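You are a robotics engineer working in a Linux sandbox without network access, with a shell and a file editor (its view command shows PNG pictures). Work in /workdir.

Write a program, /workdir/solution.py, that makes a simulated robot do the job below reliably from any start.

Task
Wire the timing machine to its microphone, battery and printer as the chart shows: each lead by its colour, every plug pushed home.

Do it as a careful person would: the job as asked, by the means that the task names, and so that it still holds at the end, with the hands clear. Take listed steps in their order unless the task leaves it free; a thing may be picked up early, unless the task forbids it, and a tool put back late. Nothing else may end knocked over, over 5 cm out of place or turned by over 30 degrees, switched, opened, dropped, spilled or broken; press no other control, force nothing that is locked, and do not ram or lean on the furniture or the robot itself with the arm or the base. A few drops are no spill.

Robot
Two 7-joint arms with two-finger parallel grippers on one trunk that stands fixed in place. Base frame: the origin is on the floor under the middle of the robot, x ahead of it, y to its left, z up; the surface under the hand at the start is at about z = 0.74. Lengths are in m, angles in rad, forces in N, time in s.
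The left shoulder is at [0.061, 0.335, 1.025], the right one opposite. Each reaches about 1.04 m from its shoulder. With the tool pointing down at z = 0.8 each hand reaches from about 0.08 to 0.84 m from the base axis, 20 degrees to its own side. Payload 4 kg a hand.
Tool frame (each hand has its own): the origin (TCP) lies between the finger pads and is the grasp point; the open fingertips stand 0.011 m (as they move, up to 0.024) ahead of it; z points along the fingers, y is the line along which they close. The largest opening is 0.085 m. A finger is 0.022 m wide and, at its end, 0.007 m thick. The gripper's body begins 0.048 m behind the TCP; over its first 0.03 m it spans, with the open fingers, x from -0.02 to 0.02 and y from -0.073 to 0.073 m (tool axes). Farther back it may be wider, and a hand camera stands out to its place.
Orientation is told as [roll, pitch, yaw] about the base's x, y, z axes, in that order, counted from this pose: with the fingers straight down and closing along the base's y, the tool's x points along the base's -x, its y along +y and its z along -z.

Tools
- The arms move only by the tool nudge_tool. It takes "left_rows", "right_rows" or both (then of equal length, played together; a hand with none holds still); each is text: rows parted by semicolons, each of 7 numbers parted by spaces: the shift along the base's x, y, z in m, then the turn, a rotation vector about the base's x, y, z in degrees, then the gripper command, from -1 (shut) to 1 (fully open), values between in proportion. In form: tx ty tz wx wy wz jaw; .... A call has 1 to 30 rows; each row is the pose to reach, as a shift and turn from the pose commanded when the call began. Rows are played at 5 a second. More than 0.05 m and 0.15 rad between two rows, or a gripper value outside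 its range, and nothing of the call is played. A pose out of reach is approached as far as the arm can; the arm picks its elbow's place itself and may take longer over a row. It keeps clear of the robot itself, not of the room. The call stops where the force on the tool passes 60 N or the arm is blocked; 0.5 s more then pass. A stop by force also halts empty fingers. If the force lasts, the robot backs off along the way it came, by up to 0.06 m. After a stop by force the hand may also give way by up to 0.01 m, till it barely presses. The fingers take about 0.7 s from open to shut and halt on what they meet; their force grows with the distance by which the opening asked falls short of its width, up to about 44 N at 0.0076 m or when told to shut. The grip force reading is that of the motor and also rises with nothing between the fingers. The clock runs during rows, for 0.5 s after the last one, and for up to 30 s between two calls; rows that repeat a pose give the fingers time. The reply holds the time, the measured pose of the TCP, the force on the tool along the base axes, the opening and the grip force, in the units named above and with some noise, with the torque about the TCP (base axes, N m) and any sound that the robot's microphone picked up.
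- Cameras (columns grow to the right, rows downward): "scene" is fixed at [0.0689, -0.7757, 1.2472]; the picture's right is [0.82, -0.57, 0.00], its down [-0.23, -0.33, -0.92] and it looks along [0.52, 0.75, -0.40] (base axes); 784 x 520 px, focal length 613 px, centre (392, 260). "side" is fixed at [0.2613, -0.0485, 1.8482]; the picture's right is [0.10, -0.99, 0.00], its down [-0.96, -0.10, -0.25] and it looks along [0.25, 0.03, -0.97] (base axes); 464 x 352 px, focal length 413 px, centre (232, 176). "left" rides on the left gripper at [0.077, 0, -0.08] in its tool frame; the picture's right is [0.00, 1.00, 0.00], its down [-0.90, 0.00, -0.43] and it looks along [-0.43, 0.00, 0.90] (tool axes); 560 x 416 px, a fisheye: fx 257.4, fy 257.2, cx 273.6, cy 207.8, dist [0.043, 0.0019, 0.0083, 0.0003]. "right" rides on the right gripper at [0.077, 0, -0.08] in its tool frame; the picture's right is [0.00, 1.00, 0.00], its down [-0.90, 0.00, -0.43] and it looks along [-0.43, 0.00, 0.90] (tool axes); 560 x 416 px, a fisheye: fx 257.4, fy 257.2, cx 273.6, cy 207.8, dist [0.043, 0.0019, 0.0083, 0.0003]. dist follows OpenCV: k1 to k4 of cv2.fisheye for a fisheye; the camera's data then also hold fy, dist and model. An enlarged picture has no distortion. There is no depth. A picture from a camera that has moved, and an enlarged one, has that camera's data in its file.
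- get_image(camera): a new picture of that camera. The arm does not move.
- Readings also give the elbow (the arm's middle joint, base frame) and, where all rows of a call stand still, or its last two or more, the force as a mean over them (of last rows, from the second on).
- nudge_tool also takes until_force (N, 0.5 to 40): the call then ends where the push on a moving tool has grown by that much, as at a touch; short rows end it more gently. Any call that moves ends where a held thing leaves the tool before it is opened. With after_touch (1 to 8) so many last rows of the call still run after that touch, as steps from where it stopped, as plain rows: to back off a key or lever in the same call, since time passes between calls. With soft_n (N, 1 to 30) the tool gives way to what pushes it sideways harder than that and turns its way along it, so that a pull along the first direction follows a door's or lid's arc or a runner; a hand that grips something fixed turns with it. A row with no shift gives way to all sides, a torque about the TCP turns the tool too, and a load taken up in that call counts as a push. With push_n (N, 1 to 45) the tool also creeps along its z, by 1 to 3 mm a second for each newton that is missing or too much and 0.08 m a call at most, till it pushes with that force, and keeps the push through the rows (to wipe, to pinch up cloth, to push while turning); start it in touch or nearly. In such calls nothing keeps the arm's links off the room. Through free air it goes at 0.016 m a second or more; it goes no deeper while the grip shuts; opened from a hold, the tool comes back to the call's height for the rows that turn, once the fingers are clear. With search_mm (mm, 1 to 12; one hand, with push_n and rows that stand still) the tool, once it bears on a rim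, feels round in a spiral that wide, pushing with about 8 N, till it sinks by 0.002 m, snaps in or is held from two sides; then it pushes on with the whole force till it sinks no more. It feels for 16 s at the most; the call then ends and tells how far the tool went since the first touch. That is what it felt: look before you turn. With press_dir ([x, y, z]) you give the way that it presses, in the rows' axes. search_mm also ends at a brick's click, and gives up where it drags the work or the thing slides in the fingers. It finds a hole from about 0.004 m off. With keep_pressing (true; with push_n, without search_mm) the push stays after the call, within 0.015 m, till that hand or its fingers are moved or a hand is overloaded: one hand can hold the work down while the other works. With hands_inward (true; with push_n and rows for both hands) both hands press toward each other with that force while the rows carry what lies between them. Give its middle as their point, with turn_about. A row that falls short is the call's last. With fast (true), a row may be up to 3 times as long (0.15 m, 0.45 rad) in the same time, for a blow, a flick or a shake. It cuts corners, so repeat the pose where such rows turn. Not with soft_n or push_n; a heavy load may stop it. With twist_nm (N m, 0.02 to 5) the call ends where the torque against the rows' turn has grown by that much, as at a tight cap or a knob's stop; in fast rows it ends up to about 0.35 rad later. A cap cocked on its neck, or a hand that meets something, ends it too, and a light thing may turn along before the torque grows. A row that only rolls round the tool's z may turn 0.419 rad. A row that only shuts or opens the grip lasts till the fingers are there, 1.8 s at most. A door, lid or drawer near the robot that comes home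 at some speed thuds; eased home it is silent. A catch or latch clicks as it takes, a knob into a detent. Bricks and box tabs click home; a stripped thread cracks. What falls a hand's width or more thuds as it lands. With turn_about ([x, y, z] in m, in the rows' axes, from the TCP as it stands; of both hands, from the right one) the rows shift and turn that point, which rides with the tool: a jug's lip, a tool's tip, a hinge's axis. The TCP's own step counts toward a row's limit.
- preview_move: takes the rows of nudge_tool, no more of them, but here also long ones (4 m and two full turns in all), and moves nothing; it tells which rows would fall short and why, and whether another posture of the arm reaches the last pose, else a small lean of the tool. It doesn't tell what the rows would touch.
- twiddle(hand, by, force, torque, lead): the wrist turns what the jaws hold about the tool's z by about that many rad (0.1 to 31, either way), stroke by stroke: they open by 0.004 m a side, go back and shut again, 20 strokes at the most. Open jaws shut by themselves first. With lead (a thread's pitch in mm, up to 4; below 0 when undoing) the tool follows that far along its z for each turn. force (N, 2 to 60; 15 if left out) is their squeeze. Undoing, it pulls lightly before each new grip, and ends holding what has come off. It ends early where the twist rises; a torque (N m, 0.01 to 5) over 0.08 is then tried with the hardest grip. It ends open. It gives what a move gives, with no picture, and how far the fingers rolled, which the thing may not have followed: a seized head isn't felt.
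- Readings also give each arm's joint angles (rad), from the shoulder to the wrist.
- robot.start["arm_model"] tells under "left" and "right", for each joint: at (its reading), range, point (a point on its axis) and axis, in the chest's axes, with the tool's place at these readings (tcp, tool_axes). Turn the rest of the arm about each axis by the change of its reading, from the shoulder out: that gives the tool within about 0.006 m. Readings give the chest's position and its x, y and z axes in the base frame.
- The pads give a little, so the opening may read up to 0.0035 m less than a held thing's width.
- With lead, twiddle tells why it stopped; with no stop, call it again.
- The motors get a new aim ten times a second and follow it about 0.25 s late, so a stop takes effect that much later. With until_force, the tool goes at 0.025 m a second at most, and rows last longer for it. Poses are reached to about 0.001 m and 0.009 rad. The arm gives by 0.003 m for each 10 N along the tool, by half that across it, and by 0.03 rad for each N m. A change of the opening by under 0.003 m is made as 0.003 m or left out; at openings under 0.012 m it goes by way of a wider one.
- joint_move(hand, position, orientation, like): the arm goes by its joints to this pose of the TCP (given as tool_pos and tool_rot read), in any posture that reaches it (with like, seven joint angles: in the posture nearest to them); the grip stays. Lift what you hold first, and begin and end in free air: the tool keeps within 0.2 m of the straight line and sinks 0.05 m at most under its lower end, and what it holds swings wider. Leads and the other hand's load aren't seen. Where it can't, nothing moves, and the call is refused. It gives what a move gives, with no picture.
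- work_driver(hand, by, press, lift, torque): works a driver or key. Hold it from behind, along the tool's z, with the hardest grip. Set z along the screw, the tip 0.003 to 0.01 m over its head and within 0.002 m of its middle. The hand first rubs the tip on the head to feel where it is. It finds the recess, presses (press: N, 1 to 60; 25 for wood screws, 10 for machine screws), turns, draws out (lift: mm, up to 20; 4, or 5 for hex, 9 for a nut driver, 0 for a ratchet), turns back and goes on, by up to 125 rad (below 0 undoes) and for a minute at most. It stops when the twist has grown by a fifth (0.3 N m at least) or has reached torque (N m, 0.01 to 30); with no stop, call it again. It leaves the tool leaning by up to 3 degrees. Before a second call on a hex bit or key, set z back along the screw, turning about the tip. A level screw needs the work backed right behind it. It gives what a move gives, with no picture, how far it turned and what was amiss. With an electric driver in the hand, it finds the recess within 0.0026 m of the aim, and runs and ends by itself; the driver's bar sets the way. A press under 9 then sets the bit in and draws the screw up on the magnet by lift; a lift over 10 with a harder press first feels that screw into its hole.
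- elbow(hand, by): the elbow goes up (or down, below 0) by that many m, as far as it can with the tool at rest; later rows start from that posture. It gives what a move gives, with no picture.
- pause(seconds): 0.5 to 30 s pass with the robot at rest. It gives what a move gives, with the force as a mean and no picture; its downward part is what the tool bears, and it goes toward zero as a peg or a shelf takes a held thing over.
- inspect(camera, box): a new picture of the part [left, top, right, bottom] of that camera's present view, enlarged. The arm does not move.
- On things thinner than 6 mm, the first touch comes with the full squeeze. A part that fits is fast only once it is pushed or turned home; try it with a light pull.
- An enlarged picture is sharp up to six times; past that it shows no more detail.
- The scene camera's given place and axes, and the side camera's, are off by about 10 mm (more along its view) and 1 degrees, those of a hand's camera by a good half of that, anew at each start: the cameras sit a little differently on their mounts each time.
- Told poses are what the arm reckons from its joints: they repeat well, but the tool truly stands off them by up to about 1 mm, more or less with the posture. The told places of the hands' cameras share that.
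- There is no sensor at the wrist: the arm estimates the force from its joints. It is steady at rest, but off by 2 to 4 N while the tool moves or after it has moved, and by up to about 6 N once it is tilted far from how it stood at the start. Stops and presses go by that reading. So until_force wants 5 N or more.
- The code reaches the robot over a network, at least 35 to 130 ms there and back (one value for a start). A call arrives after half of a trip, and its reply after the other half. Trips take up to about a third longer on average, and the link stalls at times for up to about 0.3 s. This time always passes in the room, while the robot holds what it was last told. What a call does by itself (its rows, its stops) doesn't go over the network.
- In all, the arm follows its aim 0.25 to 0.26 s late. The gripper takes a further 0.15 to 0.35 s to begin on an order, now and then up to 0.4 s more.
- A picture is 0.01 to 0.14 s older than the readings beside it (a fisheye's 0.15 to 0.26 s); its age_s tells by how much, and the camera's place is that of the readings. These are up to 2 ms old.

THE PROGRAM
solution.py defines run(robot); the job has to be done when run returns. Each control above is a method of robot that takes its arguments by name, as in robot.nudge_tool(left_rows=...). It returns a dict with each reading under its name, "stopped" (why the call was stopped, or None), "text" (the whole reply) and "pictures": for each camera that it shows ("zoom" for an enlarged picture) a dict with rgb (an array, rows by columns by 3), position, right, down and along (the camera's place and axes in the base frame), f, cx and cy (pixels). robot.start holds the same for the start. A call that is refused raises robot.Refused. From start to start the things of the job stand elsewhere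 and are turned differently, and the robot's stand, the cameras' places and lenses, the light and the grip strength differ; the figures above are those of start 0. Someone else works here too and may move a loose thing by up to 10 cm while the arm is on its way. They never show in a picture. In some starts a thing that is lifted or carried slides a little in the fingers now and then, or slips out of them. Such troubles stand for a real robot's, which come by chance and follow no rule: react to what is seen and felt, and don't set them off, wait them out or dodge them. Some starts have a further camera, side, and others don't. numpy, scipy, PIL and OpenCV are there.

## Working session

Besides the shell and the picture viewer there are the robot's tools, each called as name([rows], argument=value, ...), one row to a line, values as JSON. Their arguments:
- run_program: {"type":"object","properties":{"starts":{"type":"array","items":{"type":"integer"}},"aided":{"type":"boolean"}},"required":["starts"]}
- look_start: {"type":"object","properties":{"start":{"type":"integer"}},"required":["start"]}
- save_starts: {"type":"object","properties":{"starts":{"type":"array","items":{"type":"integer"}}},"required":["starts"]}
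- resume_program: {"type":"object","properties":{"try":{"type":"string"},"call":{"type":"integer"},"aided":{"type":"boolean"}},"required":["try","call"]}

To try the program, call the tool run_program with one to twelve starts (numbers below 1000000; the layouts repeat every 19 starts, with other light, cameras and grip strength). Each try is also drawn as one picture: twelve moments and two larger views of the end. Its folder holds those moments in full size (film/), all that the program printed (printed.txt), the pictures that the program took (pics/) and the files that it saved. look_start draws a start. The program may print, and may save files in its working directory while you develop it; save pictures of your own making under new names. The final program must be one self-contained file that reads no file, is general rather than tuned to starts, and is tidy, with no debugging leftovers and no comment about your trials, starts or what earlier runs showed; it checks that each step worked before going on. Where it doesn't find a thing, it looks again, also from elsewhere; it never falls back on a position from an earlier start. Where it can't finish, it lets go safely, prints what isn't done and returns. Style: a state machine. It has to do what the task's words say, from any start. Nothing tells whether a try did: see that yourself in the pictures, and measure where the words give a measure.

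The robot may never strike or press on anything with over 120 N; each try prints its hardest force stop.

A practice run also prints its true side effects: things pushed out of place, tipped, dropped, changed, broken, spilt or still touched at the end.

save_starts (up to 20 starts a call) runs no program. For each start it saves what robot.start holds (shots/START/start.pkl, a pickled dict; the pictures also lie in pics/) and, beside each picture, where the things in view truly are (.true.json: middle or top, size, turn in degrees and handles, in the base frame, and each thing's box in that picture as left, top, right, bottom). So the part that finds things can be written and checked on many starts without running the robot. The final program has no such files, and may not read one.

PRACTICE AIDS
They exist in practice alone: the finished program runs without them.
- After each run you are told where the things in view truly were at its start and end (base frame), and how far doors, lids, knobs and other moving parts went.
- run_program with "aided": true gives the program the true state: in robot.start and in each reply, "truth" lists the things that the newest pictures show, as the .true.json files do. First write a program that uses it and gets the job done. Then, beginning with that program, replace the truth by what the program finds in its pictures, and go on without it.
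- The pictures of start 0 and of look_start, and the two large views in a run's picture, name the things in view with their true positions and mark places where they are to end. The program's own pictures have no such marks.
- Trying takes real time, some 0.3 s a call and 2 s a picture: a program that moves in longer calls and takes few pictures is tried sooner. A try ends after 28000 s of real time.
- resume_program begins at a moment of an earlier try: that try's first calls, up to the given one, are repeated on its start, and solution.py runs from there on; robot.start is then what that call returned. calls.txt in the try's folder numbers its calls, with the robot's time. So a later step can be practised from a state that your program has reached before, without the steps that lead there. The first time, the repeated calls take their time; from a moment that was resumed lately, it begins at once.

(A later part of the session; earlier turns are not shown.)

```bash
cd /workdir; cat src/b_front.py
```

```text
# ---------------------------------------------------------------- the devices

SOCKET_HEIGHT = 0.040
LABEL_HEIGHT, TITLE_HEIGHT = 0.0571, 0.0139
LABEL_WIDTHS = {"SIGNAL": 0.0363, "TURN": 0.0271, "12 V": 0.0197, "DATA": 0.0259,
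                "OUT 1": 0.0289, "OUT 2": 0.0289}
LETTER_WIDTHS = {" ": 28, "I": 28, "1": 56, "2": 56, "L": 61, "T": 61, "E": 67, "P": 67, "S": 67, "V": 67,
                 "Y": 67, "G": 78, "O": 78, "M": 83}
HOLES = {"SIGNAL": (0.0073,), "TURN": (0.0128, 0.0088), "DATA": (0.0128, 0.0053)}
BARREL_HOLE = (0.0063,)
HOLE_GREY, RIM_GREY, RIM_WIDTH = 34, 108, 0.0006
GRAIN = 0.0001
# The solid blocks of each device: from and to which depth, half width and height.
BLOCKS = {"microphone": [(0.0, 0.112, 0.056, 0.070), (0.037, 0.080, 0.036, 0.114)],
          "timing machine": [(0.0, 0.110, 0.102, 0.142)],
          "battery": [(0.0, 0.120, 0.056, 0.070)],
          "printer": [(0.0, 0.120, 0.056, 0.076), (0.055, 0.112, 0.040, 0.094)]}
# Bare places on each top: how far towards the hand that presses there, depth and height.
BARE_PLACES = {"microphone": [(0.040, 0.020, 0.070), (0.040, 0.096, 0.070)],
               "timing machine": [(0.070, 0.050, 0.142), (0.020, 0.060, 0.142), (0.070, 0.075, 0.142)],
               "battery": [(0.0, 0.050, 0.070), (0.030, 0.040, 0.070), (0.030, 0.080, 0.070), (-0.020, 0.080, 0.070)],
               "printer": [(0.020, 0.080, 0.094), (-0.010, 0.085, 0.094), (0.042, 0.025, 0.076)]}


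class Device:
    """A box with sockets in its front. Its pose is x, y, yaw and lift of the front's middle."""

    def __init__(self, name, title, labels, pitch, face_grey, ink_grey):
        self.name, self.blocks = name, np.array(BLOCKS[name])
        _, self.depth, half_width, self.height = self.blocks.max(0)
        self.width = 2 * half_width
        self.offsets = {label: (i - (len(labels) - 1) / 2) * pitch for i, label in enumerate(labels)}
        self.pose = None
        self.taken = set()
        self.marks = []
        self.half = half_width - 0.005
        self.drawing = np.full((round(0.066 / GRAIN), round(2 * self.half / GRAIN)), face_grey, np.float32)
        for label, across in self.offsets.items():
            self._draw_socket(label, across)
            self._draw_word(label, across, LABEL_HEIGHT, LABEL_WIDTHS[label], 0.0071, ink_grey)
        self._draw_word(title[0], 0.0, TITLE_HEIGHT, *title[1:], ink_grey)

    def _draw_socket(self, label, across):
        rows, columns = np.indices(self.drawing.shape)
        du = (columns + 0.5) * GRAIN - self.half - across
        dz = 0.070 - (rows + 0.5) * GRAIN - SOCKET_HEIGHT
        hole = HOLES.get(label, BARREL_HOLE)
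        if len(hole) == 1:
            outside = np.hypot(du, dz) - hole[0] / 2
        else:
            outside = np.maximum(abs(du) - hole[0] / 2, abs(dz) - hole[1] / 2)
        self.drawing[outside < RIM_WIDTH] = RIM_GREY
        self.drawing[outside < 0] = HOLE_GREY
        self.marks.append((label, across, SOCKET_HEIGHT, hole[0] / 2 + 0.003, hole[-1] / 2 + 0.003))

    def _draw_word(self, text, across, height, width, letter_height, grey):
        letters = []
        for letter in text:
            sheet = np.zeros((160, 160), np.uint8)
            cv2.putText(sheet, letter, (20, 120), cv2.FONT_HERSHEY_SIMPLEX, 3.0, 255, 12, cv2.LINE_AA)
            left, top, wide, high = cv2.boundingRect(sheet)
            margin = 0 if letter in "ATVY" else 6
            glyph = sheet[top:top + high, left:left + wide] if wide else sheet
            glyph = cv2.resize(glyph, (LETTER_WIDTHS.get(letter, 72) - 2 * margin, 70))
            letters.append(np.pad(glyph, ((0, 0), (margin, margin))))
        sheet = np.hstack(letters)
        left, _, wide, _ = cv2.boundingRect(sheet)
        columns, rows = round(width / GRAIN), round(letter_height / GRAIN)
        ink = cv2.resize(sheet[:, left:left + wide], (columns, rows)) / 255.0
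        left = round((across + self.half) / GRAIN - columns / 2)
        top = round((0.070 - height) / GRAIN - rows / 2)
        patch = self.drawing[top:top + rows, left:left + columns]
        patch += (grey - patch) * ink
        self.marks.append((None, across, height, width / 2 + 0.0015, letter_height / 2 + 0.003))

    def expected(self, across, height, blur):
        """The front's grey values on a grid."""
        small = cv2.resize(self.drawing, None, fx=0.5, fy=0.5, interpolation=cv2.INTER_AREA)
        small = cv2.GaussianBlur(small, (0, 0), blur / (2 * GRAIN))
        pixels = np.stack([across + self.half, 0.070 - height], -1) / (2 * GRAIN) - 0.5
        return lookup(small, np.clip(pixels, 0, np.array(small.shape[::-1]) - 1))

    def point(self, across, height, pose=None):
        x, y, yaw, lift = self.pose if pose is None else pose
        return (np.array([x, y, TABLE + lift]) - np.multiply.outer(across, leftward(yaw))
                + np.multiply.outer(height, UP))

    def socket(self, label):
        return self.point(self.offsets[label], SOCKET_HEIGHT)

    def corners(self):
        ahead = heading(self.pose[2]) * self.depth
        return np.array([self.point(u * self.width / 2, z * self.height) + d * ahead
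                         for u in (-1, 1) for z in (0, 1) for d in (0, 1)])

    def distance(self, points):
        """How far points are from the device (zero inside it)."""
        local = (points - self.point(0.0, 0.0)) @ turned(self.pose[2])
        return np.min([np.linalg.norm(local - np.clip(local, [near, -half, 0.0], [far, half, height]), axis=-1)
                       for near, far, half, height in self.blocks], 0)

    def uncovered(self, across, height):
        """Which places of the front are not behind a plug or its cable."""
        bare = np.ones(across.shape, bool)
        for label in self.taken:
            bare &= (height > 0.052) | (height > 0.030) & (abs(across - self.offsets[label]) > 0.022)
        return bare

    def has_colour(self, rgb):
        red, _, blue = np.log(np.maximum(rgb, 1.0))
        warmth = red - blue
        return {"microphone": warmth > 0.15, "battery": warmth < -0.4}.get(self.name, abs(warmth) < 0.45)

    def search(self, view):
        """The best match of the whole front anywhere in a view: (likeness, pose)."""
        step, slack = 0.0015, 5
        grey = cv2.GaussianBlur(cv2.cvtColor(view.rgb, cv2.COLOR_RGB2GRAY).astype(np.float32), (0, 0), 0.7)
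        across = np.arange(-self.half, self.half, step)
        heights = np.arange(0.066, 0.006, -step)
        grid = np.meshgrid(across, heights)
        pattern = detail(self.expected(*grid, 0.0013), 5) * self.uncovered(*grid)
        u, z = np.meshgrid(np.arange(-0.42, 0.42, step), 0.066 - step * np.arange(-slack, len(heights) + slack))
        spread = np.dstack(np.meshgrid(np.arange(u.shape[1] - 4) / 4, np.arange(u.shape[0] - 2) / 2))
        matches = []
        for yaw in np.arange(-0.8, 0.8, 0.016 / self.width):
            for distance in np.arange(0.08, 0.66, 0.012):
                pose = (*(view.eye + distance * heading(yaw))[:2], yaw, 0.0)
                pixels = view.project(self.point(u[::2, ::4], z[::2, ::4], pose)).astype(np.float32)
                strip = detail(lookup(grey, lookup(pixels, spread)), 5)
                _, score, _, (column, row) = cv2.minMaxLoc(cv2.matchTemplate(strip, pattern, cv2.TM_CCOEFF_NORMED))
                ray = self.point(u[0, column] + self.half, SOCKET_HEIGHT + (slack - row) * step, pose) - view.eye
                middle = view.eye + ray * (TABLE + SOCKET_HEIGHT - view.eye[2]) / ray[2]
                matches.append((score, np.array([*middle[:2], yaw, 0.0])))
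        best, tried = (0.0, None), []
        for score, pose in sorted(matches, key=lambda match: -match[0])[:100]:
            if len(tried) == 5 or any(np.hypot(*(pose - other)[:2]) < 0.02 for other in tried):
                continue
            tried.append(pose)
            found = self.follow(view, pose, leeway=0.004)
            if found is not None and self.likeness(view, found[0]) > best[0]:
                best = (self.likeness(view, found[0]), found[0])
        return best

    def likeness(self, view, pose):
        """How well the whole front at a pose agrees with a view, up to 1."""
        step = 0.0005
        u, z = np.meshgrid(np.arange(-self.half, self.half, step), np.arange(0.066, 0.006, -step))
        face = view.sample(self.point(u, z, pose))
        if not self.has_colour(np.median(face.reshape(-1, 3), 0)):
            return 0.0
        grey = cv2.GaussianBlur(cv2.cvtColor(face, cv2.COLOR_RGB2GRAY).astype(np.float32), (0, 0), 0.0012 / step)
        bare = self.uncovered(u, z)
        seen, expected = (detail(image, 15)[bare][None] for image in (grey, self.expected(u, z, 0.0013)))
        return float(cv2.matchTemplate(seen, expected, cv2.TM_CCOEFF_NORMED)[0, 0])

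    def spot(self, view, pose, mark, reach):
        """Where on the front a view shows a mark, as a point, or None if it doesn't."""
        label, across, height, half_width, half_height = mark
        step = 0.00025
        extra, wide, high = round(reach / step), round(half_width / step), round(half_height / step)
        u, z = np.meshgrid(across + step * np.arange(-wide - extra, wide + extra + 1),
                           height - step * np.arange(-high - extra, high + extra + 1))
        inner = np.s_[extra:-extra, extra:-extra]
        blur = 0.0002 if label else 0.0008
        footprint = view.footprint(self.point(across, height, pose))
        pattern = self.expected(u[inner], z[inner], np.hypot(blur, 0.8 * footprint))
        patch = cv2.cvtColor(view.sample(self.point(u, z, pose)), cv2.COLOR_RGB2GRAY).astype(np.float32)
        scores = cv2.matchTemplate(cv2.GaussianBlur(patch, (0, 0), blur / step), pattern, cv2.TM_CCOEFF_NORMED)
        _, score, _, (column, row) = cv2.minMaxLoc(scores)
        self.score = score  #DBG
        if score < 0.75 or not 0 < min(row, column) <= max(row, column) < 2 * extra:
            return None
        du = column - extra + vertex(*scores[row, column - 1:column + 2])
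        dz = row - extra + vertex(*scores[row - 1:row + 2, column])
        return self.point(across + du * step, height - dz * step, pose)

    def sight(self, view, pose, reach):
        """The marks that a view shows near a pose: rows of across, height, column, row, is a socket."""
        spots = [(mark, self.spot(view, pose, mark, reach)) for mark in self.marks if mark[0] not in self.taken]
        return np.array([(*mark[1:3], *view.project(point), mark[0] is not None)
                         for mark, point in spots if point is not None]).reshape(-1, 5)

    def socket_in(self, view, label):
        """A socket's middle as a view through the fingers shows it, or None."""
        _, across, height, half_width, half_height = next(mark for mark in self.marks if mark[0] == label)
        point = self.spot(view, self.pose, (label, across, height, half_width - 0.0016, half_height - 0.0016), 0.004)
        if point is None:
            return None
        ray = point - view.eye
        return view.eye + ray * ((self.socket(label) - view.eye) @ ray) / (ray @ ray)

    def misfit(self, view, seen, pose):
        """How far the marks seen lie from where a pose puts them, in units of their accuracy."""
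        points = self.point(seen[:, 0], seen[:, 1], pose)
        metres = np.linalg.norm(points - view.eye, axis=1) / view.picture["f"]
        accuracy = np.where(seen[:, 4:] > 0, [0.00012, 0.00012], [0.0006, 0.0003])
        return ((view.project(points) - seen[:, 2:4]) * metres[:, None] / accuracy).ravel()

    def follow(self, view, pose, reaches=(0.008, 0.003), leeway=0.0002):
        """Refine a pose on a view. Returns the pose and the marks seen, or None if too few show."""
        for reach in reaches:
            seen = self.sight(view, pose, reach)
            if len(seen) < 2 or np.ptp(seen[:, 0]) < 0.02:
                return None
            pose = least_squares(lambda p: np.append(self.misfit(view, seen, p), p[3] / leeway), pose,
                                 loss="soft_l1", x_scale=[0.001, 0.001, 0.02, 0.001]).x
        return pose, seen


def detail(grey, scale):
    """A grey picture without its shading and long level edges, and with strong contrasts held down."""
    logs = np.log(grey + 10.0)
    return np.tanh((logs - cv2.blur(logs, (6 * scale + 1, 1))) / 0.25)


def vertex(before, at, after):
    """Where the parabola through three equally spaced values peaks, from the middle one."""
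    return 0.5 * (before - after) / min(before - 2 * at + after, -1e-9)


def make_devices():
    devices = [
        Device("microphone", ("MICROPHONE", 0.0672, 0.0071), ("SIGNAL", "TURN"), 0.052, 62, 135),
        Device("timing machine", ("TIMING MACHINE", 0.0930, 0.0082), ("SIGNAL", "TURN", "12 V", "DATA"),
               0.050, 135, 30),
        Device("battery", ("BATTERY 12 V", 0.0772, 0.0082), ("OUT 1", "OUT 2"), 0.052, 61, 150),
        Device("printer", ("PRINTER", 0.0492, 0.0082), ("DATA", "12 V"), 0.052, 82, 30)]
    return {device.name: device for device in devices}
```

```bash
cd /workdir; cat src/c_plug.py
```

```text
# ---------------------------------------------------------------- the leads

BODY_LENGTH, SLEEVE_LENGTH = 0.028, 0.010
CABLE_OPENING = 0.014
WOOD_TINT = (-52, 10, 0.45, 1.2)


def ring(along, width, height, corner):
    """Points round a cross-section with rounded corners, in a plug's axes."""
    angles = np.radians(np.arange(0, 360, 90)[:, None] + np.linspace(0, 90, 5))
    signs = np.sign(np.stack([np.cos(angles), np.sin(angles)], -1).sum(1, keepdims=True))
    points = signs * [width / 2 - corner, height / 2 - corner] + corner * np.stack([np.cos(angles), np.sin(angles)], -1)
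    return np.insert(points.reshape(-1, 2), 0, along, axis=1)


class Lead:
    """A cable with a like plug at each end.

    A plug's pose is x, y, z of its shoulder (where the metal tip leaves the body), yaw and rise.
    """

    def __init__(self, colour, sockets, body, tip, tint, contrast):
        self.colour, self.sockets = colour, sockets
        self.width, self.height = body[0], body[-1]
        self.tip_length = tip[0]
        self.tint, self.contrast = tint, np.array(contrast, np.float32)
        self.round = len(body) == 1
        if self.round:
            sections = ((0.0, 0.0014), (-0.0007, 0.0), (0.001 - BODY_LENGTH, 0.0), (-BODY_LENGTH, 0.002))
            self.body = np.vstack([ring(s, *(body[0] - less) * np.array([1, 1, 0.5])) for s, less in sections])
            self.grip_width = self.thickness = body[0] * np.cos(np.pi / 8)
        else:
            corner = 0.0019
            self.body = np.vstack([
                ring(end + way * corner * (1 - np.cos(a)), *(np.array(body) - 2 * corner * (1 - np.sin(a))),
                     corner * np.sin(a))
                for end, way in ((0.0, -1), (-BODY_LENGTH, 1)) for a in np.radians([10, 45, 90])])
            self.grip_width, self.thickness = body
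        self.sleeve = np.vstack([ring(-BODY_LENGTH, 0.0076, 0.0076, 0.0038),
                                 ring(-BODY_LENGTH - SLEEVE_LENGTH, 0.0056, 0.0056, 0.0028)])
        self.tip = np.vstack([ring(s, tip[1], tip[-1], tip[-1] / 2) for s in (0.0, tip[0])])
        self.opening = self.width + 0.008

    def shows(self, tint, brightness):
        """Which pixels have this lead's colour, from their tint and brightness against the mat."""
        match = has_hue(tint, *self.tint)
        return match & (brightness > 0.18) if self.colour == "white" else match

    def rim(self, view, pose):
        """Points along the body's outline in a view (in the plug's axes), and their outward directions."""
        pixels = view.project(placed(self.body, pose))
        order = cv2.convexHull(pixels.astype(np.float32), clockwise=False, returnPoints=False).ravel()
        order = np.append(order, order[0])
        steps = np.diff(pixels[order], axis=0)
        run = np.append(0, np.cumsum(np.linalg.norm(steps, axis=1)))
        marks = np.arange(0, run[-1], 0.0006 / view.footprint(pose[:3]))
        side = np.searchsorted(run, marks, "right") - 1
        points = np.stack([np.interp(marks, run, self.body[order, i]) for i in range(3)], -1)
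        normals = steps[side][:, ::-1] * [1, -1] / np.linalg.norm(steps[side], axis=1, keepdims=True)
        sleeve = cv2.convexHull(view.project(placed(self.sleeve, pose)).astype(np.float32))
        clear = [cv2.pointPolygonTest(sleeve, (float(u), float(v)), True) * view.footprint(pose[:3]) < -0.0007
                 for u, v in view.project(placed(points, pose))]
        return points[clear], normals[clear]

    def edges(self, view, pose, reach, held):
        """Outline points, outward directions and the pixels of the edges found near them."""
        points, normals = self.rim(view, pose)
        if held:
            bare = (points[:, 0] < 0.002 - BODY_LENGTH) | (abs(points[:, 1]) < self.grip_width / 2 - 0.0015)
            points, normals = points[bare], normals[bare]
        step = 0.0001 / view.footprint(pose[:3])
        offsets = np.arange(-round(reach / 0.0001) - 8, round(reach / 0.0001) + 9) * step
        pixels = view.project(placed(points, pose))
        strength = view.rgb.astype(np.float32) @ self.contrast
        profiles = sum(lookup(strength, (pixels + side * step * normals[:, ::-1] * [1, -1])[:, None]
                              + offsets[:, None] * normals[:, None]) for side in (-2, 0, 2)) / 3
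        falls = -np.gradient(cv2.GaussianBlur(profiles, (17, 1), 2.0), axis=1)[:, 8:-8]
        peaks = (falls * np.exp(-0.5 * np.linspace(-1, 1, falls.shape[1]) ** 2))[:, 1:-1].argmax(1) + 1
        sizes = falls[np.arange(len(peaks)), peaks]
        shifts = [peak + np.clip(vertex(*fall[peak - 1:peak + 2]), -1, 1) for fall, peak in zip(falls, peaks)]
        found = pixels + ((np.array(shifts) + 8) * step + offsets[0])[:, None] * normals
        good = (sizes > max(0.15 * np.percentile(sizes, 80), 1.0)) & view.holds(found, 3)
        return points[good], normals[good], found[good], len(points)

    def fit(self, views, prior, leeway, reaches=(0.003, 0.0015, 0.0007), held=False):
        """Refine a plug's pose on its outline, within a leeway along its own axes.

        Returns the pose and the least share of the outline that any of the views bears out.
        """
        pose = prior
        for reach in reaches:
            sights = [self.edges(view, pose, reach, held) for view in views]

            def gaps(p):
                return [((view.project(placed(points, p)) - found) * normals).sum(1) * view.footprint(prior[:3])
                        for view, (points, normals, found, _) in zip(views, sights)]

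            def cost(p):
                scaled = np.concatenate(gaps(p)) / (reach / 3)
                change = np.append((p - prior)[:3] @ turned(prior[3]), (p - prior)[3:])
                return np.append(scaled / (1 + scaled ** 2) ** 0.4, change / leeway * (reaches[-1] / reach))

            pose = least_squares(cost, pose, x_scale=[0.001, 0.001, 0.001, 0.05, 0.05], max_nfev=20).x
        return pose, min(np.sum(abs(gap) < 0.0004) / sight[3] for gap, sight in zip(gaps(pose), sights))


def placed(points, pose):
    """Points in a plug's axes, in the base frame."""
    return points @ turned(pose[3], pose[4]).T + pose[:3]


def make_leads():
    """The five leads, each with the two sockets that the chart gives it, the left one first."""
    machine = "timing machine"
    return [
        Lead("yellow", (("microphone", "SIGNAL"), (machine, "SIGNAL")), (0.014,), (0.030, 0.00635),
             (-78, 9, 0.62, 3.0), (0.5, 0.5, -1.0)),
        Lead("blue", (("microphone", "TURN"), (machine, "TURN")), (0.015, 0.013), (0.013, 0.012, 0.008),
             (114, 18, 0.17, 3.0), (-0.3, -0.9, 1.0)),
        Lead("red", ((machine, "12 V"), ("battery", "OUT 1")), (0.012,), (0.010, 0.0055),
             (-8, 14, 0.5, 3.0), (1.0, -1.0, 0.0)),
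        Lead("white", ((machine, "DATA"), ("printer", "DATA")), (0.016, 0.010), (0.009, 0.012, 0.0045),
             (-38, 25, 0.06, 0.36), (0.8, 0.2, 0.0)),
        Lead("green", (("battery", "OUT 2"), ("printer", "12 V")), (0.012,), (0.010, 0.0055),
             (-128, 12, 0.42, 3.0), (-0.5, 1.0, -0.5))]


def tint_of(rgb):
    """Red and blue against green, on a log scale."""
    logs = np.log(np.asarray(rgb, np.float32) + 4.0)
    return logs[..., [0, 2]] - logs[..., 1:2]


def has_hue(tint, hue, tolerance, least, most):
    """Which tints lie in a wedge, given by its angle and half width in degrees and its range of strength."""
    along, aside = tint @ heading(np.radians(hue))[:2], tint @ leftward(np.radians(hue))[:2]
    return (along > least) & (along < most) & (abs(aside) < 0.04 + along * np.tan(np.radians(tolerance)))


def backed(pose, by):
    """A plug's pose, drawn back along its heading."""
    return pose - np.append(by * heading(pose[3]), [0.0, 0.0])


def middle_of(pose):
    return placed(np.array([-BODY_LENGTH / 2, 0.0, 0.0]), pose)


def patch(middle, yaw, along, across):
    """A grid of points a millimetre apart over two ranges from a point, ahead and to the left."""
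    s, t = np.meshgrid(np.arange(along[0], along[1] + 1e-4, 0.001), np.arange(across[0], across[1] + 1e-4, 0.001))
    return middle + s[..., None] * heading(yaw) + t[..., None] * leftward(yaw)


class Plan:
    """A view from above, laid flat on the table in cells of a millimetre and sorted by colour."""

    CELL = 0.001
    LEVEL = TABLE + 0.005

    def __init__(self, view, middle, half, mat_tint, leads, solids):
        self.view, self.origin = view, np.array(middle[:2]) - half
        rows, columns = np.indices((round(2 * half / self.CELL),) * 2)
        self.points = np.dstack([self.origin[0] + self.CELL * rows, self.origin[1] + self.CELL * columns,
                                 np.full(rows.shape, self.LEVEL)])
        pixels = view.project(self.points)
        rgb = lookup(cv2.GaussianBlur(view.rgb, (0, 0), 0.3 * self.CELL / view.footprint(self.points[0, 0])), pixels)
        self.seen = view.holds(pixels, 2) & (rgb.max(-1) > 20) & ~self.behind(solids)
        self.seen[[0, -1]] = self.seen[:, [0, -1]] = False
        tint = tint_of(rgb)
        for _ in range(3):
            near = self.seen & (np.linalg.norm(tint - mat_tint, axis=-1) < 0.12)
            mat_tint = np.median(tint[near], 0) if near.sum() > 500 else mat_tint
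        tint -= mat_tint
        light = np.log(rgb.mean(-1, dtype=np.float32) + 4.0)
        brightness = light - cv2.blur(cv2.morphologyEx(light, cv2.MORPH_OPEN, np.ones((25, 25))), (5, 5))
        self.colours = {lead.colour: self.seen & lead.shows(tint, brightness) for lead in leads}
        self.leads = np.any(list(self.colours.values()), 0)
        self.mat = self.seen & (np.linalg.norm(tint, axis=-1) < 0.12) & ~self.leads
        wood = self.seen & has_hue(tint, *WOOD_TINT)
        top = cv2.morphologyEx((self.mat | wood).astype(np.uint8), cv2.MORPH_OPEN, np.ones((7, 7)))
        self.table = cv2.morphologyEx(top, cv2.MORPH_CLOSE, np.ones((41, 41))) > 0
        self.plugs = {lead.colour: self.find_plugs(lead) for lead in leads}
        self.bulky = self.behind([placed(part, pose) for lead in leads for _, pose in self.plugs[lead.colour]
                                  for part in (lead.body, lead.tip)])
        self.rgb = rgb  #DBG

    def cells(self, points):
        """Row and column where the camera's sight through each point meets the plan."""
        ray = np.asarray(points) - self.view.eye
        spots = self.view.eye + ray * ((self.LEVEL - self.view.eye[2]) / ray[..., 2:])
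        return (spots[..., :2] - self.origin) / self.CELL

    def behind(self, solids):
        """The cells that convex things hide, each given by its corners."""
        mask = np.zeros(self.points.shape[:2], np.uint8)
        for corners in solids:
            cv2.fillConvexPoly(mask, cv2.convexHull(np.round(self.cells(corners)[:, ::-1]).astype(np.int32)), 1)
        return mask > 0

    def at(self, image, points):
        """A map's values at points."""
        cells = self.cells(points)
        return lookup(image.astype(np.float32), cells.reshape(1, -1, 2)[..., ::-1]).reshape(cells.shape[:-1])

    def shows(self, pose):
        """Whether a plug at this pose would be in full view."""
        return self.at(self.seen, patch(pose[:3], pose[3], (-0.045, 0.0), (-0.012, 0.012))).mean() > 0.97

    def find_plugs(self, lead):
        """Where a lead's plugs seem to lie: (score, pose), the best first."""
        own = self.colours[lead.colour]
        others = cv2.dilate((self.leads & ~own).astype(np.uint8), np.ones((3, 3))) > 0
        evidence = np.where(own, 1.0, np.where(others | ~self.seen, 0.45, 0.0)).astype(np.float32)
        mass = cv2.blur(own.astype(np.float32), (11, 11)) * self.table
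        along, across = np.meshgrid(np.arange(-0.052, 0.0161, 0.001), np.arange(-0.013, 0.0131, 0.001))
        body = (abs(along + BODY_LENGTH / 2) < BODY_LENGTH / 2) & (abs(across) < lead.width / 2 - 0.0005)
        tail = (along < -BODY_LENGTH) & (abs(across) < 0.0021)
        around = ((abs(across) > np.where(along < -BODY_LENGTH - 0.002, 0.005, lead.width / 2 + 0.0015))
                  | (along > (0.011 if lead.colour == "white" else 0.002)))
        ahead = around & (along > 0) & (abs(across) < 0.004)
        weights = (0.75 * body / body.sum() + 0.25 * tail / tail.sum()
                   - 0.8 * around / around.sum() - 0.1 * ahead / ahead.sum()).astype(np.float32)
        matches = []
        while mass.max() > 0.5 and len(matches) < 600:
            row, column = np.unravel_index(mass.argmax(), mass.shape)
            cv2.circle(mass, (int(column), int(row)), 12, 0, -1)
            for yaw in np.radians(np.arange(-180, 180, 6)):
                grid = patch(self.points[row, column], yaw, (-0.052, 0.044), (-0.019, 0.019))
                _, score, _, (i, j) = cv2.minMaxLoc(cv2.matchTemplate(self.at(evidence, grid), weights, cv2.TM_CCORR))
                matches.append((score, np.array([*grid[j + 13, i + 52, :2], TABLE + lead.thickness / 2, yaw, 0.0])))
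        plugs = []
        for score, pose in sorted(matches, key=lambda match: -match[0]):
            if score < 0.62:
                break
            if not any(overlap(pose, other) for _, other in plugs):
                plugs.append((score, pose))
        return plugs

    def has_room(self, middle, yaw, opening, own):
        """Whether the open fingers can come down on both sides of a thing without meeting another."""
        foreign = cv2.dilate(self.behind([own]).astype(np.uint8), np.ones((5, 5))) == 0
        tips = patch(middle, yaw, (-0.012, 0.012), (-opening / 2 - 0.008, opening / 2 + 0.008))
        links = patch(middle, yaw, (-0.012, 0.012), (-opening / 2 - 0.013, opening / 2 + 0.013))
        return (self.at((self.leads | ~self.seen) & foreign, tips).sum() < 10
                and self.at(self.bulky & foreign, links).sum() < 10)

    def is_covered(self, lead, pose):
        """Whether another lead lies over a plug or crosses its tip."""
        others = self.leads & ~self.colours[lead.colour]
        body = patch(pose[:3], pose[3], (0.002 - BODY_LENGTH, -0.003), (0.002 - lead.width / 2, lead.width / 2 - 0.002))
        beside = [patch(pose[:3], pose[3], (0.0, lead.tip_length), sorted(side * np.array([0.0085, 0.011])))
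                  for side in (-1, 1)]
        return self.at(others, body).sum() > 25 or all(self.at(others, strip).sum() > 4 for strip in beside)

    def is_free(self, lead, pose):
        """Whether a plug can be taken by its body and lifted."""
        own = placed(np.vstack([lead.body, lead.sleeve, lead.tip]), pose)
        return self.has_room(middle_of(pose), pose[3], lead.opening, own) and not self.is_covered(lead, pose)

    def holds_on(self, lead, pose):
        """The places behind a plug where the fingers can take its cable alone: (point, yaw towards the plug)."""
        path = self.trace(lead, pose)
        holds = []
        for i in range(3, len(path) - 3):
            point, ahead = path[i][0], path[i - 3][0] - path[i + 3][0]
            own = [spot + side * leftward(yaw) for spot, yaw in path[max(i - 4, 0):i + 5] for side in (-0.002, 0.002)]
            yaw = np.arctan2(ahead[1], ahead[0])
            if self.at(self.table, point[None])[0] > 0.5 and self.has_room(point, yaw, CABLE_OPENING, np.array(own)):
                holds.append((point, yaw))
        return holds

    def trace(self, lead, pose):
        """The cable behind a plug: (point, yaw towards the plug) at every 4 mm where it is on top."""
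        own = cv2.GaussianBlur(self.colours[lead.colour].astype(np.float32), (0, 0), 1.2)
        point, yaw = placed(np.array([-BODY_LENGTH - SLEEVE_LENGTH, 0.0, 0.0]), pose), pose[3]
        path, missed = [], 0
        for _ in range(40):
            turns = yaw + np.radians(np.arange(-24, 25, 3))
            values = np.array([self.at(own, point - np.outer([0.004, 0.008, 0.012], heading(turn))).mean()
                               - 0.3 * abs(turn - yaw) for turn in turns])
            missed = 0 if values.max() > 0.3 else missed + 1
            yaw = yaw if missed else turns[values.argmax()]
            point = point - 0.004 * heading(yaw)
            if missed > 6:
                break
            if self.at(own, point[None])[0] > 0.5:
                path.append((point, yaw))
        return path


def overlap(pose, other):
    """Whether two plugs at these poses would take up the same place."""
    line = np.outer(np.linspace(-BODY_LENGTH, 0.0, 6), [1.0, 0.0, 0.0])
    return np.linalg.norm(placed(line, pose)[:, None, :2] - placed(line, other)[None, :, :2], axis=-1).min() < 0.008
```

```bash
cd /workdir; cat src/d_hand.py; cat src/e_bench.py
```

```text
# ---------------------------------------------------------------- the hands

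FULL_OPENING = 0.085
CLEAR_HEIGHT = TABLE + 0.19
ELBOW_OUT = [-0.6, 0.9, -1.45, 1.7, 1.2, 1.4, 1.9]


def fingertip_reach(tilt):
    """How far the shut fingertips stand ahead of the tool point, and how far below it."""
    return (0.024 * np.sin(tilt) + 0.011 * np.cos(tilt), 0.024 * np.cos(tilt) + 0.011 * abs(np.sin(tilt)))


def hand_outline(opening):
    """Points on the outside of the gripper, its camera and the wrist, in tool axes."""
    slices = [(0.024, 0.011, opening / 2 + 0.007), (0.008, 0.012, opening / 2 + 0.015),
              (-0.010, 0.014, opening / 2 + 0.018), (-0.027, 0.016, opening / 2 + 0.032),
              (-0.046, 0.016, opening / 3 + 0.047), (-0.064, 0.016, opening / 8 + 0.063),
              (-0.080, 0.016, opening / 8 + 0.061)]
    points = [(i * x, j * y, z) for z, x, y in slices for i in (-1, 1) for j in (-1, -0.5, 0, 0.5, 1)]
    points += [(x * np.cos(a), y * np.sin(a), z) for a in np.radians(np.arange(0, 360, 30))
               for z, x, y in [(z, 0.038, 0.043) for z in (-0.075, -0.10, -0.125)]
               + [(z, 0.047, 0.047) for z in (-0.15, -0.19, -0.23, -0.27, -0.31)]]
    points += [CAMERA_PLACE + 0.022 * np.array([i, j, k]) for i in (-1, 1) for j in (-1, 1) for k in (-1, 1)]
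    return np.array(points)


def hand_distance(points, tcp, axes):
    """How far points are from a hand that holds a plug, taken as rounded bars: fingers, knuckles, wrist, camera."""
    local = (points - tcp) @ axes
    bars = [((0, 0, -0.04), (0, 0, 0.008), 0.026), ((0, -0.046, -0.055), (0, 0.046, -0.055), 0.029),
            ((0, 0, -0.31), (0, 0, -0.11), 0.048), (CAMERA_PLACE, CAMERA_PLACE, 0.035)]
    return np.min([np.linalg.norm(local - np.clip(local, low, high), axis=-1) - radius
                   for low, high, radius in bars], 0)


class Hand:
    """One arm with its gripper and camera."""

    def __init__(self, robot, name, readings):
        self.robot, self.name, self.readings = robot, name, readings
        self.side = 1 if name == "left" else -1
        self.shoulder = np.array([0.061, 0.335 * self.side, 1.025])
        self.berth = np.array([0.44, 0.48 * self.side, TABLE + 0.33])
        self.lens = robot.start["pictures"][name]
        self.opening = FULL_OPENING
        self.mount, self.lift = np.zeros(6), 0.0
        self.mat_tint = None
        self.parked = False
        self.snapped = False

    def note(self, reply):
        self.readings.clear()
        self.readings.update(reply)

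    def read(self, key):
        return np.array(self.readings[f"{self.name}_{key}"])

    @property
    def tcp(self):
        return self.read("tool_pos") - self.lift * UP

    @property
    def axes(self):
        return Rotation.from_euler("xyz", self.read("tool_rot")).as_matrix() @ FINGERS_DOWN

    @property
    def force(self):
        return np.array(self.readings.get(f"{self.name}_mean force", self.read("contact_force")))

    def slack(self, *poses):
        """How much room the arm has at the worst of these poses, before it is fully folded or stretched."""
        lengths = np.array([np.linalg.norm(tcp - 0.31 * axes[..., 2] - self.shoulder, axis=-1) for tcp, axes in poses])
        return np.minimum(lengths.min(0) - 0.25, 0.715 - lengths.max(0))

    def row(self, shift, turn):
        return " ".join(f"{value:.5f}" for value in (*shift, *np.degrees(turn), 2 * self.opening / FULL_OPENING - 1))

    def go(self, tcp=None, axes=None, opening=None, step=0.045, rest=2, **options):
        """Move straight to a pose, with rows of one step each and some at rest. Returns the last reply."""
        shift = np.zeros(3) if tcp is None else tcp - self.tcp
        turn = np.zeros(3) if axes is None else Rotation.from_matrix(axes @ self.axes.T).as_rotvec()
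        self.opening = self.opening if opening is None else opening
        count = max(np.linalg.norm(shift) / step, np.linalg.norm(turn) / 0.12, 1)
        calls = int(np.ceil(count / 25))
        count = int(np.ceil(count / calls))
        for call in range(calls):
            shares = [i / count for i in range(1, count + 1)] + [1.0] * (rest if call == calls - 1 else 0)
            rows = ";".join(self.row(shift * share / calls, turn * share / calls) for share in shares)
            reply = self.robot.nudge_tool(**{f"{self.name}_rows": rows}, **options)
            self.note(reply)
            self.parked = False
            self.snapped |= "snap" in str(reply.get("heard"))
            if reply["stopped"]:
                break
        return reply

    def shift(self, by, **options):
        return self.go(self.tcp + by, **options)

    def is_at(self, tcp, axes, within=0.003):
        turn = Rotation.from_matrix(axes @ self.axes.T).magnitude()
        return np.linalg.norm(tcp - self.tcp) < within and turn < 10 * within

    def rise(self):
        if self.tcp[2] < CLEAR_HEIGHT - 0.01:
            self.shift((CLEAR_HEIGHT - self.tcp[2]) * UP, rest=0)

    def travel(self, tcp, axes, **options):
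        """Go to a pose by way of the height that clears every device."""
        self.rise()
        if tcp[2] < CLEAR_HEIGHT - 0.01:
            self.go(np.array([*tcp[:2], CLEAR_HEIGHT]), axes, rest=0, **options)
        self.go(tcp, axes, **options)

    def reaches(self, *poses):
        """Whether the arm can go from where it stands through these poses."""
        rows = ";".join(self.row(tcp - self.tcp, Rotation.from_matrix(axes @ self.axes.T).as_rotvec())
                        for tcp, axes in poses)
        try:
            return "fall short" not in self.robot.preview_move(**{f"{self.name}_rows": rows})["text"]
        except self.robot.Refused:
            return False

    def park(self):
        """Stand aside, high up, with the elbow out so that the wrist has room to turn."""
        if self.parked:
            return
        self.rise()
        self.go(self.berth, tool_axes(0.0), rest=0)
        try:
            self.note(self.robot.joint_move(hand=self.name, position=self.berth.tolist(),
                                            orientation=[0.0, 0.0, 0.0], like=ELBOW_OUT))
        except self.robot.Refused:
            pass
        self.parked = True

    def below(self, eye, axes):
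        """The tool position that puts the camera at a point."""
        return eye - axes @ (CAMERA_PLACE + self.mount[:3] @ CAMERA_AXES)

    def look(self, points):
        """An enlarged picture of the part of the camera's view that holds these points."""
        pixels = View(self.lens, self.tcp, self.axes, self.mount).project(points)
        size = np.array(self.lens["rgb"].shape[1::-1])
        low = np.clip(pixels.min(0), 0, size - 41)
        high = np.clip(pixels.max(0), low + 40, size - 1)
        reply = self.robot.inspect(camera=self.name, box=[int(value) for value in (*low, *high)])
        return View(reply["pictures"]["zoom"], self.tcp, self.axes, self.mount)

    def calibrate(self, device, sightings):
        """Fit the camera's mount and a device's pose to several views of it. Returns the misfit left."""
        def cost(p):
            misfits = [device.misfit(view.remount(p[:6]), seen, p[6:]) for view, seen in sightings]
            return np.concatenate([*misfits, p[:6] / np.repeat([0.004, 0.006], 3), p[9:] / 0.0005])

        scale = [0.001] * 3 + [0.004] * 3 + [0.001, 0.001, 0.01, 0.001]
        fit = least_squares(cost, [*self.mount, *device.pose], loss="soft_l1", x_scale=scale)
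        self.mount, device.pose = fit.x[:6], fit.x[6:]
        return np.median(abs(fit.fun))


# ---------------------------------------------------------------- the bench

MACHINE = "timing machine"
# Where to look for the devices from: y, then x, height over the table, yaw and tilt in degrees.
LOOKOUTS = [(0.12, 0.42, 0.21, 0, 30), (0.30, 0.44, 0.21, 0, 25), (-0.20, 0.42, 0.21, 0, 30),
            (0.10, 0.35, 0.19, 0, 20), (0.20, 0.36, 0.19, 25, 15), (-0.10, 0.35, 0.19, -15, 20),
            (-0.36, 0.46, 0.21, 0, 25), (0.20, 0.54, 0.20, 10, 30), (-0.20, 0.54, 0.20, 0, 30),
            (0.46, 0.46, 0.21, -10, 25), (-0.02, 0.46, 0.20, 20, 30)]
# Views that tell a camera's mount: distance from the front, then bearing, tilt and roll in degrees.
CALIBRATION_VIEWS = [(0.21, 0, 20, 0), (0.21, 25, 20, -18), (0.22, 25, 22, 20), (0.16, 0, 2, 0),
                     (0.22, -25, 22, -20), (0.21, -25, 20, 18), (0.18, 0, 36, 0), (0.28, 0, 24, 0)]
LOCATING_VIEWS = [(0.19, 0, 20, 0), (0.15, 20, 10, 0), (0.15, -20, 10, 0)]


@dataclass
class Sighting:
    """A loose plug as last seen."""
    pose: np.ndarray
    score: float
    free: bool


class Bench:
    """What the robot knows of the devices and leads, and its ways of finding out."""

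    def __init__(self, robot):
        readings = dict(robot.start)
        self.hands = [Hand(robot, name, readings) for name in ("left", "right")]
        self.devices = make_devices()
        self.leads = make_leads()
        self.plugged = {lead: set() for lead in self.leads}
        self.loose = {lead: [] for lead in self.leads}

    def open_ends(self, lead):
        return [end for end in (0, 1) if end not in self.plugged[lead]]

    def note_plugged(self, lead, end, plugged):
        name, label = lead.sockets[end]
        for group, member in ((self.plugged[lead], end), (self.devices[name].taken, label)):
            (group.add if plugged else group.discard)(member)

    def seat(self, lead, end):
        """The pose of a plug that is home in one of its lead's sockets."""
        name, label = lead.sockets[end]
        return np.array([*self.devices[name].socket(label), self.devices[name].pose[2], 0.0])

    def clearance(self, tcp, axes, opening):
        """How near the hand at a pose comes to a device."""
        return self.distance(tcp + hand_outline(opening) @ axes.T).min()

    def distance(self, points):
        return np.min([device.distance(points) for device in self.devices.values()], 0)

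    def other(self, hand):
        return self.hands[hand is self.hands[0]]

    def take(self, hand):
        """Clear the table for one hand."""
        self.other(hand).park()
        return hand

    def braces(self, hand, device, taken):
        """Poses in which a hand can press on a device's top, clear of the other hand's poses; the best first."""
        outline = hand_outline(0.0)
        tips, upper = outline[outline[:, 2] > 0.02], outline[outline[:, 2] < 0.0]

        def room(tcp, axes):
            points = tcp[:, None] + upper @ axes.transpose(0, 2, 1)
            return np.min([self.distance(points), *(hand_distance(points, *pose) for pose in taken)], 0).min(1)

        braces = []
        for aside, depth, height in BARE_PLACES[device.name]:
            spot = device.point(-hand.side * aside, height) + depth * heading(device.pose[2])
            straight = np.arctan2(*(spot - hand.shoulder)[1::-1])
            angles = np.radians(np.reshape(np.meshgrid(np.arange(-30, 80, 15), np.arange(8, 60, 10),
                                                       np.arange(0, 360, 40)), (3, -1)).T)
            axes = np.array([turned(straight - hand.side * bearing, lean) @ tool_axes(spin)
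                             for bearing, lean, spin in angles])
            tcp = spot - 0.024 * axes[..., 2]
            tcp[:, 2] = spot[2] - (tips @ axes.transpose(0, 2, 1))[..., 2].min(1)
            slack, gap = hand.slack((tcp, axes)), room(tcp, axes)
            turn = Rotation.from_matrix(axes @ FINGERS_DOWN.T).magnitude()
            costs = 0.6 * angles[:, 1] + 0.3 * turn - 80 * np.minimum(gap, 0.028) - 12 * np.minimum(slack, 0.05)
            braces += [(costs[i], tcp[i], axes[i]) for i in np.flatnonzero((slack > 0) & (gap > 0.011))]
        for _, tcp, axes in sorted(braces, key=lambda brace: brace[0])[:150]:
            over = np.array([*tcp[:2], max(tcp[2] + 0.035, CLEAR_HEIGHT)])
            shares = np.linspace(0, 1, 12)[:, None]
            turn = Rotation.from_matrix(FINGERS_DOWN @ axes.T).as_rotvec()
            places = np.vstack([over + shares * (hand.berth - over), over + shares * (tcp - over)])
            turns = Rotation.from_rotvec(np.vstack([shares * turn, 0 * shares * turn])).as_matrix() @ axes
            if room(places, turns).min() > 0.011:
                yield over, tcp, axes

    def hand_for(self, y):
        """The hand to look at a place with: the one at work if it gets there, else the nearer."""
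        for hand in self.hands:
            if not hand.parked and hand.side * y > -0.06:
                return self.take(hand)
        return self.take(self.hands[0 if y > 0 else 1])

    def find_devices(self, names):
        """Look along the bench until these devices are placed. Returns whether all are."""
        for name in names:
            self.devices[name].pose = None
        for y, x, height, yaw, tilt in LOOKOUTS:
            missing = [self.devices[name] for name in names if self.devices[name].pose is None]
            if not missing:
                break
            hand, yaw = self.hand_for(y), np.radians(yaw)
            hand.travel(np.array([x, y, TABLE + height]), tool_axes(yaw, np.radians(tilt)), opening=FULL_OPENING)
            ahead = hand.tcp * [1, 1, 0] + TABLE * UP
            view = hand.look([ahead + 0.15 * heading(yaw) + u * leftward(yaw) for u in (-0.2, 0.2)]
                             + [ahead + 0.5 * heading(yaw) + 0.07 * UP, ahead + 0.02 * heading(yaw)])
            for device in missing:
                likeness, pose = device.search(view)
                dbg('search', y, device.name, round(likeness, 2), pose)  #DBG
                if likeness > 0.62 and not any(other.pose is not None and np.hypot(*(other.pose - pose)[:2]) < 0.07
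                                               for other in self.devices.values()):
                    device.pose = pose * [1, 1, 1, 0]
        return all(self.devices[name].pose is not None for name in names)

    def facing(self, hand, device, distance, bearing, tilt, roll):
        """A tool pose from which the camera sees a device's front."""
        yaw = device.pose[2] + np.radians(bearing)
        axes = tool_axes(yaw, np.radians(tilt), np.radians(roll))
        tcp = hand.below(device.point(0.0, 0.0) - distance * heading(yaw), axes)
        return np.array([*tcp[:2], CLEAR_HEIGHT + 0.0005 * abs(roll)]), axes

    def look_at(self, hand, device):
        half = device.half + 0.02
        return hand.look(device.point(np.array([-half, half, -half, half]), np.array([-0.01, -0.01, 0.08, 0.08])))

    def calibrate(self, hand):
        """Learn where a hand's camera sits, and the mat's tint in it. Returns whether that worked."""
        device, sightings = self.devices[MACHINE], []
        self.take(hand)
        for stance in CALIBRATION_VIEWS:
            pose = self.facing(hand, device, *stance)
            if not hand.reaches(pose):
                dbg('skip', stance)  #DBG
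                continue
            hand.travel(*pose, opening=FULL_OPENING)
            view = self.look_at(hand, device)
            found = device.follow(view, device.pose, (0.014, 0.004, 0.002), 0.004)
            if found is None or device.likeness(view, found[0]) < 0.45:
                likeness, pose = device.search(view)
                found = device.follow(view, pose, (0.003,), 0.004) if likeness > 0.55 else None
            if found is None:
                dbg('unseen', stance)  #DBG
                continue
            if hand.mat_tint is None:
                strip = device.point(np.linspace(-0.08, 0.08, 50), np.zeros(50), found[0])
                strip = strip - np.multiply.outer(np.linspace(0.025, 0.06, 20), heading(found[0][2]))[:, None]
                hand.mat_tint = np.median(tint_of(view.sample(strip)).reshape(-1, 2), 0)
            sightings.append((view, found[1]))
            misfit = hand.calibrate(device, sightings)
            dbg(len(found[1]), hand.mount * 1000, round(misfit, 2), device.pose)  #DBG
        if len(sightings) < 4 or misfit > 1.5:
            return False
        hand.lift += device.pose[3]
        device.pose[3] = 0.0
        return True

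    def locate(self, hand, device):
        """Measure a device's pose with one hand, looking further if it has moved. Returns whether it was found."""
        last = device.pose
        for lookout in range(2):
            for stance in LOCATING_VIEWS:
                self.take(hand).travel(*self.facing(hand, device, *stance), opening=FULL_OPENING)
                view = self.look_at(hand, device)
                found = device.follow(view, device.pose, (0.02, 0.004, 0.0015))
                if found is None or device.likeness(view, found[0]) < 0.6:
                    dbg('not followed', device.name, found and (len(found[1]), device.likeness(view, found[0])))  #DBG
                    likeness, pose = device.search(view)
                    found = device.follow(view, pose, (0.004, 0.0015)) if likeness > 0.65 else None
                if found is not None:
                    dbg('locate', device.name, len(found[1]), found[0], (found[0] - device.pose) * 1000, device.likeness(view, found[0]), np.median(abs(device.misfit(view, found[1], found[0]))))  #DBG
                    device.pose = found[0] * [1, 1, 1, 0]
                    return True
                dbg('NOT LOCATED', device.name)  #DBG
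            if lookout or not self.find_devices([device.name]):
                break
        device.pose = last
        return False

    def examine(self, hand, lead, end):
        """How a plug sits in its socket, seen from where the device was located; None if it isn't there."""
        seat = self.seat(lead, end)
        corners = [(s, t, 0.0) for s in (-0.04 - lead.tip_length, 0.01) for t in (-0.02, 0.02)]
        view = hand.look(placed(np.array(corners), seat))
        leeway = np.array([0.003, 0.0005, 0.0002, 0.04, 0.03])
        plug, share = max((lead.fit([view], backed(seat, gap), leeway) for gap in np.arange(0, lead.tip_length, 0.003)),
                          key=lambda fit: fit[1])
        top = patch(middle_of(plug) + lead.thickness / 2 * UP, plug[3], (-0.008, 0.008), (-0.002, 0.002))
        tint = np.median(tint_of(view.sample(top)), (0, 1)) - hand.mat_tint
        dbg('examine', lead.colour, end, (plug - seat)[:3] @ turned(seat[3]) * 1000, (plug - seat)[3:], share, tint, fit=(view, lead, plug, False))  #DBG
        return plug if share > 0.7 or share > 0.45 and has_hue(tint, *lead.tint) else None

    def look_down(self, hand, place, height):
        """Hold a hand's camera over a place, as nearly as the arm allows."""
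        for tilt, ahead in ((0, 0.0), (-10, 0.0), (0, 0.04), (-15, 0.04), (-20, 0.08)):
            axes = tool_axes(0.0, np.radians(tilt))
            tcp = hand.below(np.array([place[0] + ahead, place[1], TABLE + height]), axes)
            if hand.slack((tcp, axes)) > 0.005:
                break
        self.take(hand).travel(tcp, axes)

    def survey(self, hand, middle, half):
        """Make a plan of the table round a point from where a hand stands, and note the plugs in it."""
        view = hand.look([(middle[0] + i * half, middle[1] + j * half, TABLE)
                          for i, j in ((1, 0), (-1, 0), (0, 1), (0, -1))])
        solids = [device.corners() for device in self.devices.values()]
        solids += [placed(np.vstack([lead.body, lead.sleeve]), self.seat(lead, end))
                   for lead in self.leads for end in self.plugged[lead]]
        plan = Plan(view, middle, half, hand.mat_tint, self.leads, solids)
        for lead in self.leads:
            fresh = [Sighting(pose, score, plan.is_free(lead, pose))
                     for score, pose in plan.plugs[lead.colour] if plan.shows(pose)]
            stale = [old for old in self.loose[lead]
                     if not plan.shows(old.pose) and not any(overlap(old.pose, new.pose) for new in fresh)]
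            self.loose[lead] = sorted(fresh + stale, key=lambda plug: -plug.score)[:len(self.open_ends(lead))]
        dbg('survey', hand.name, middle[:2], [(lead.colour, s.pose[[0, 1, 3]].round(3).tolist(), round(s.score, 2), s.free) for lead in self.leads for s in self.loose[lead]], plan=plan)  #DBG
        return plan
```

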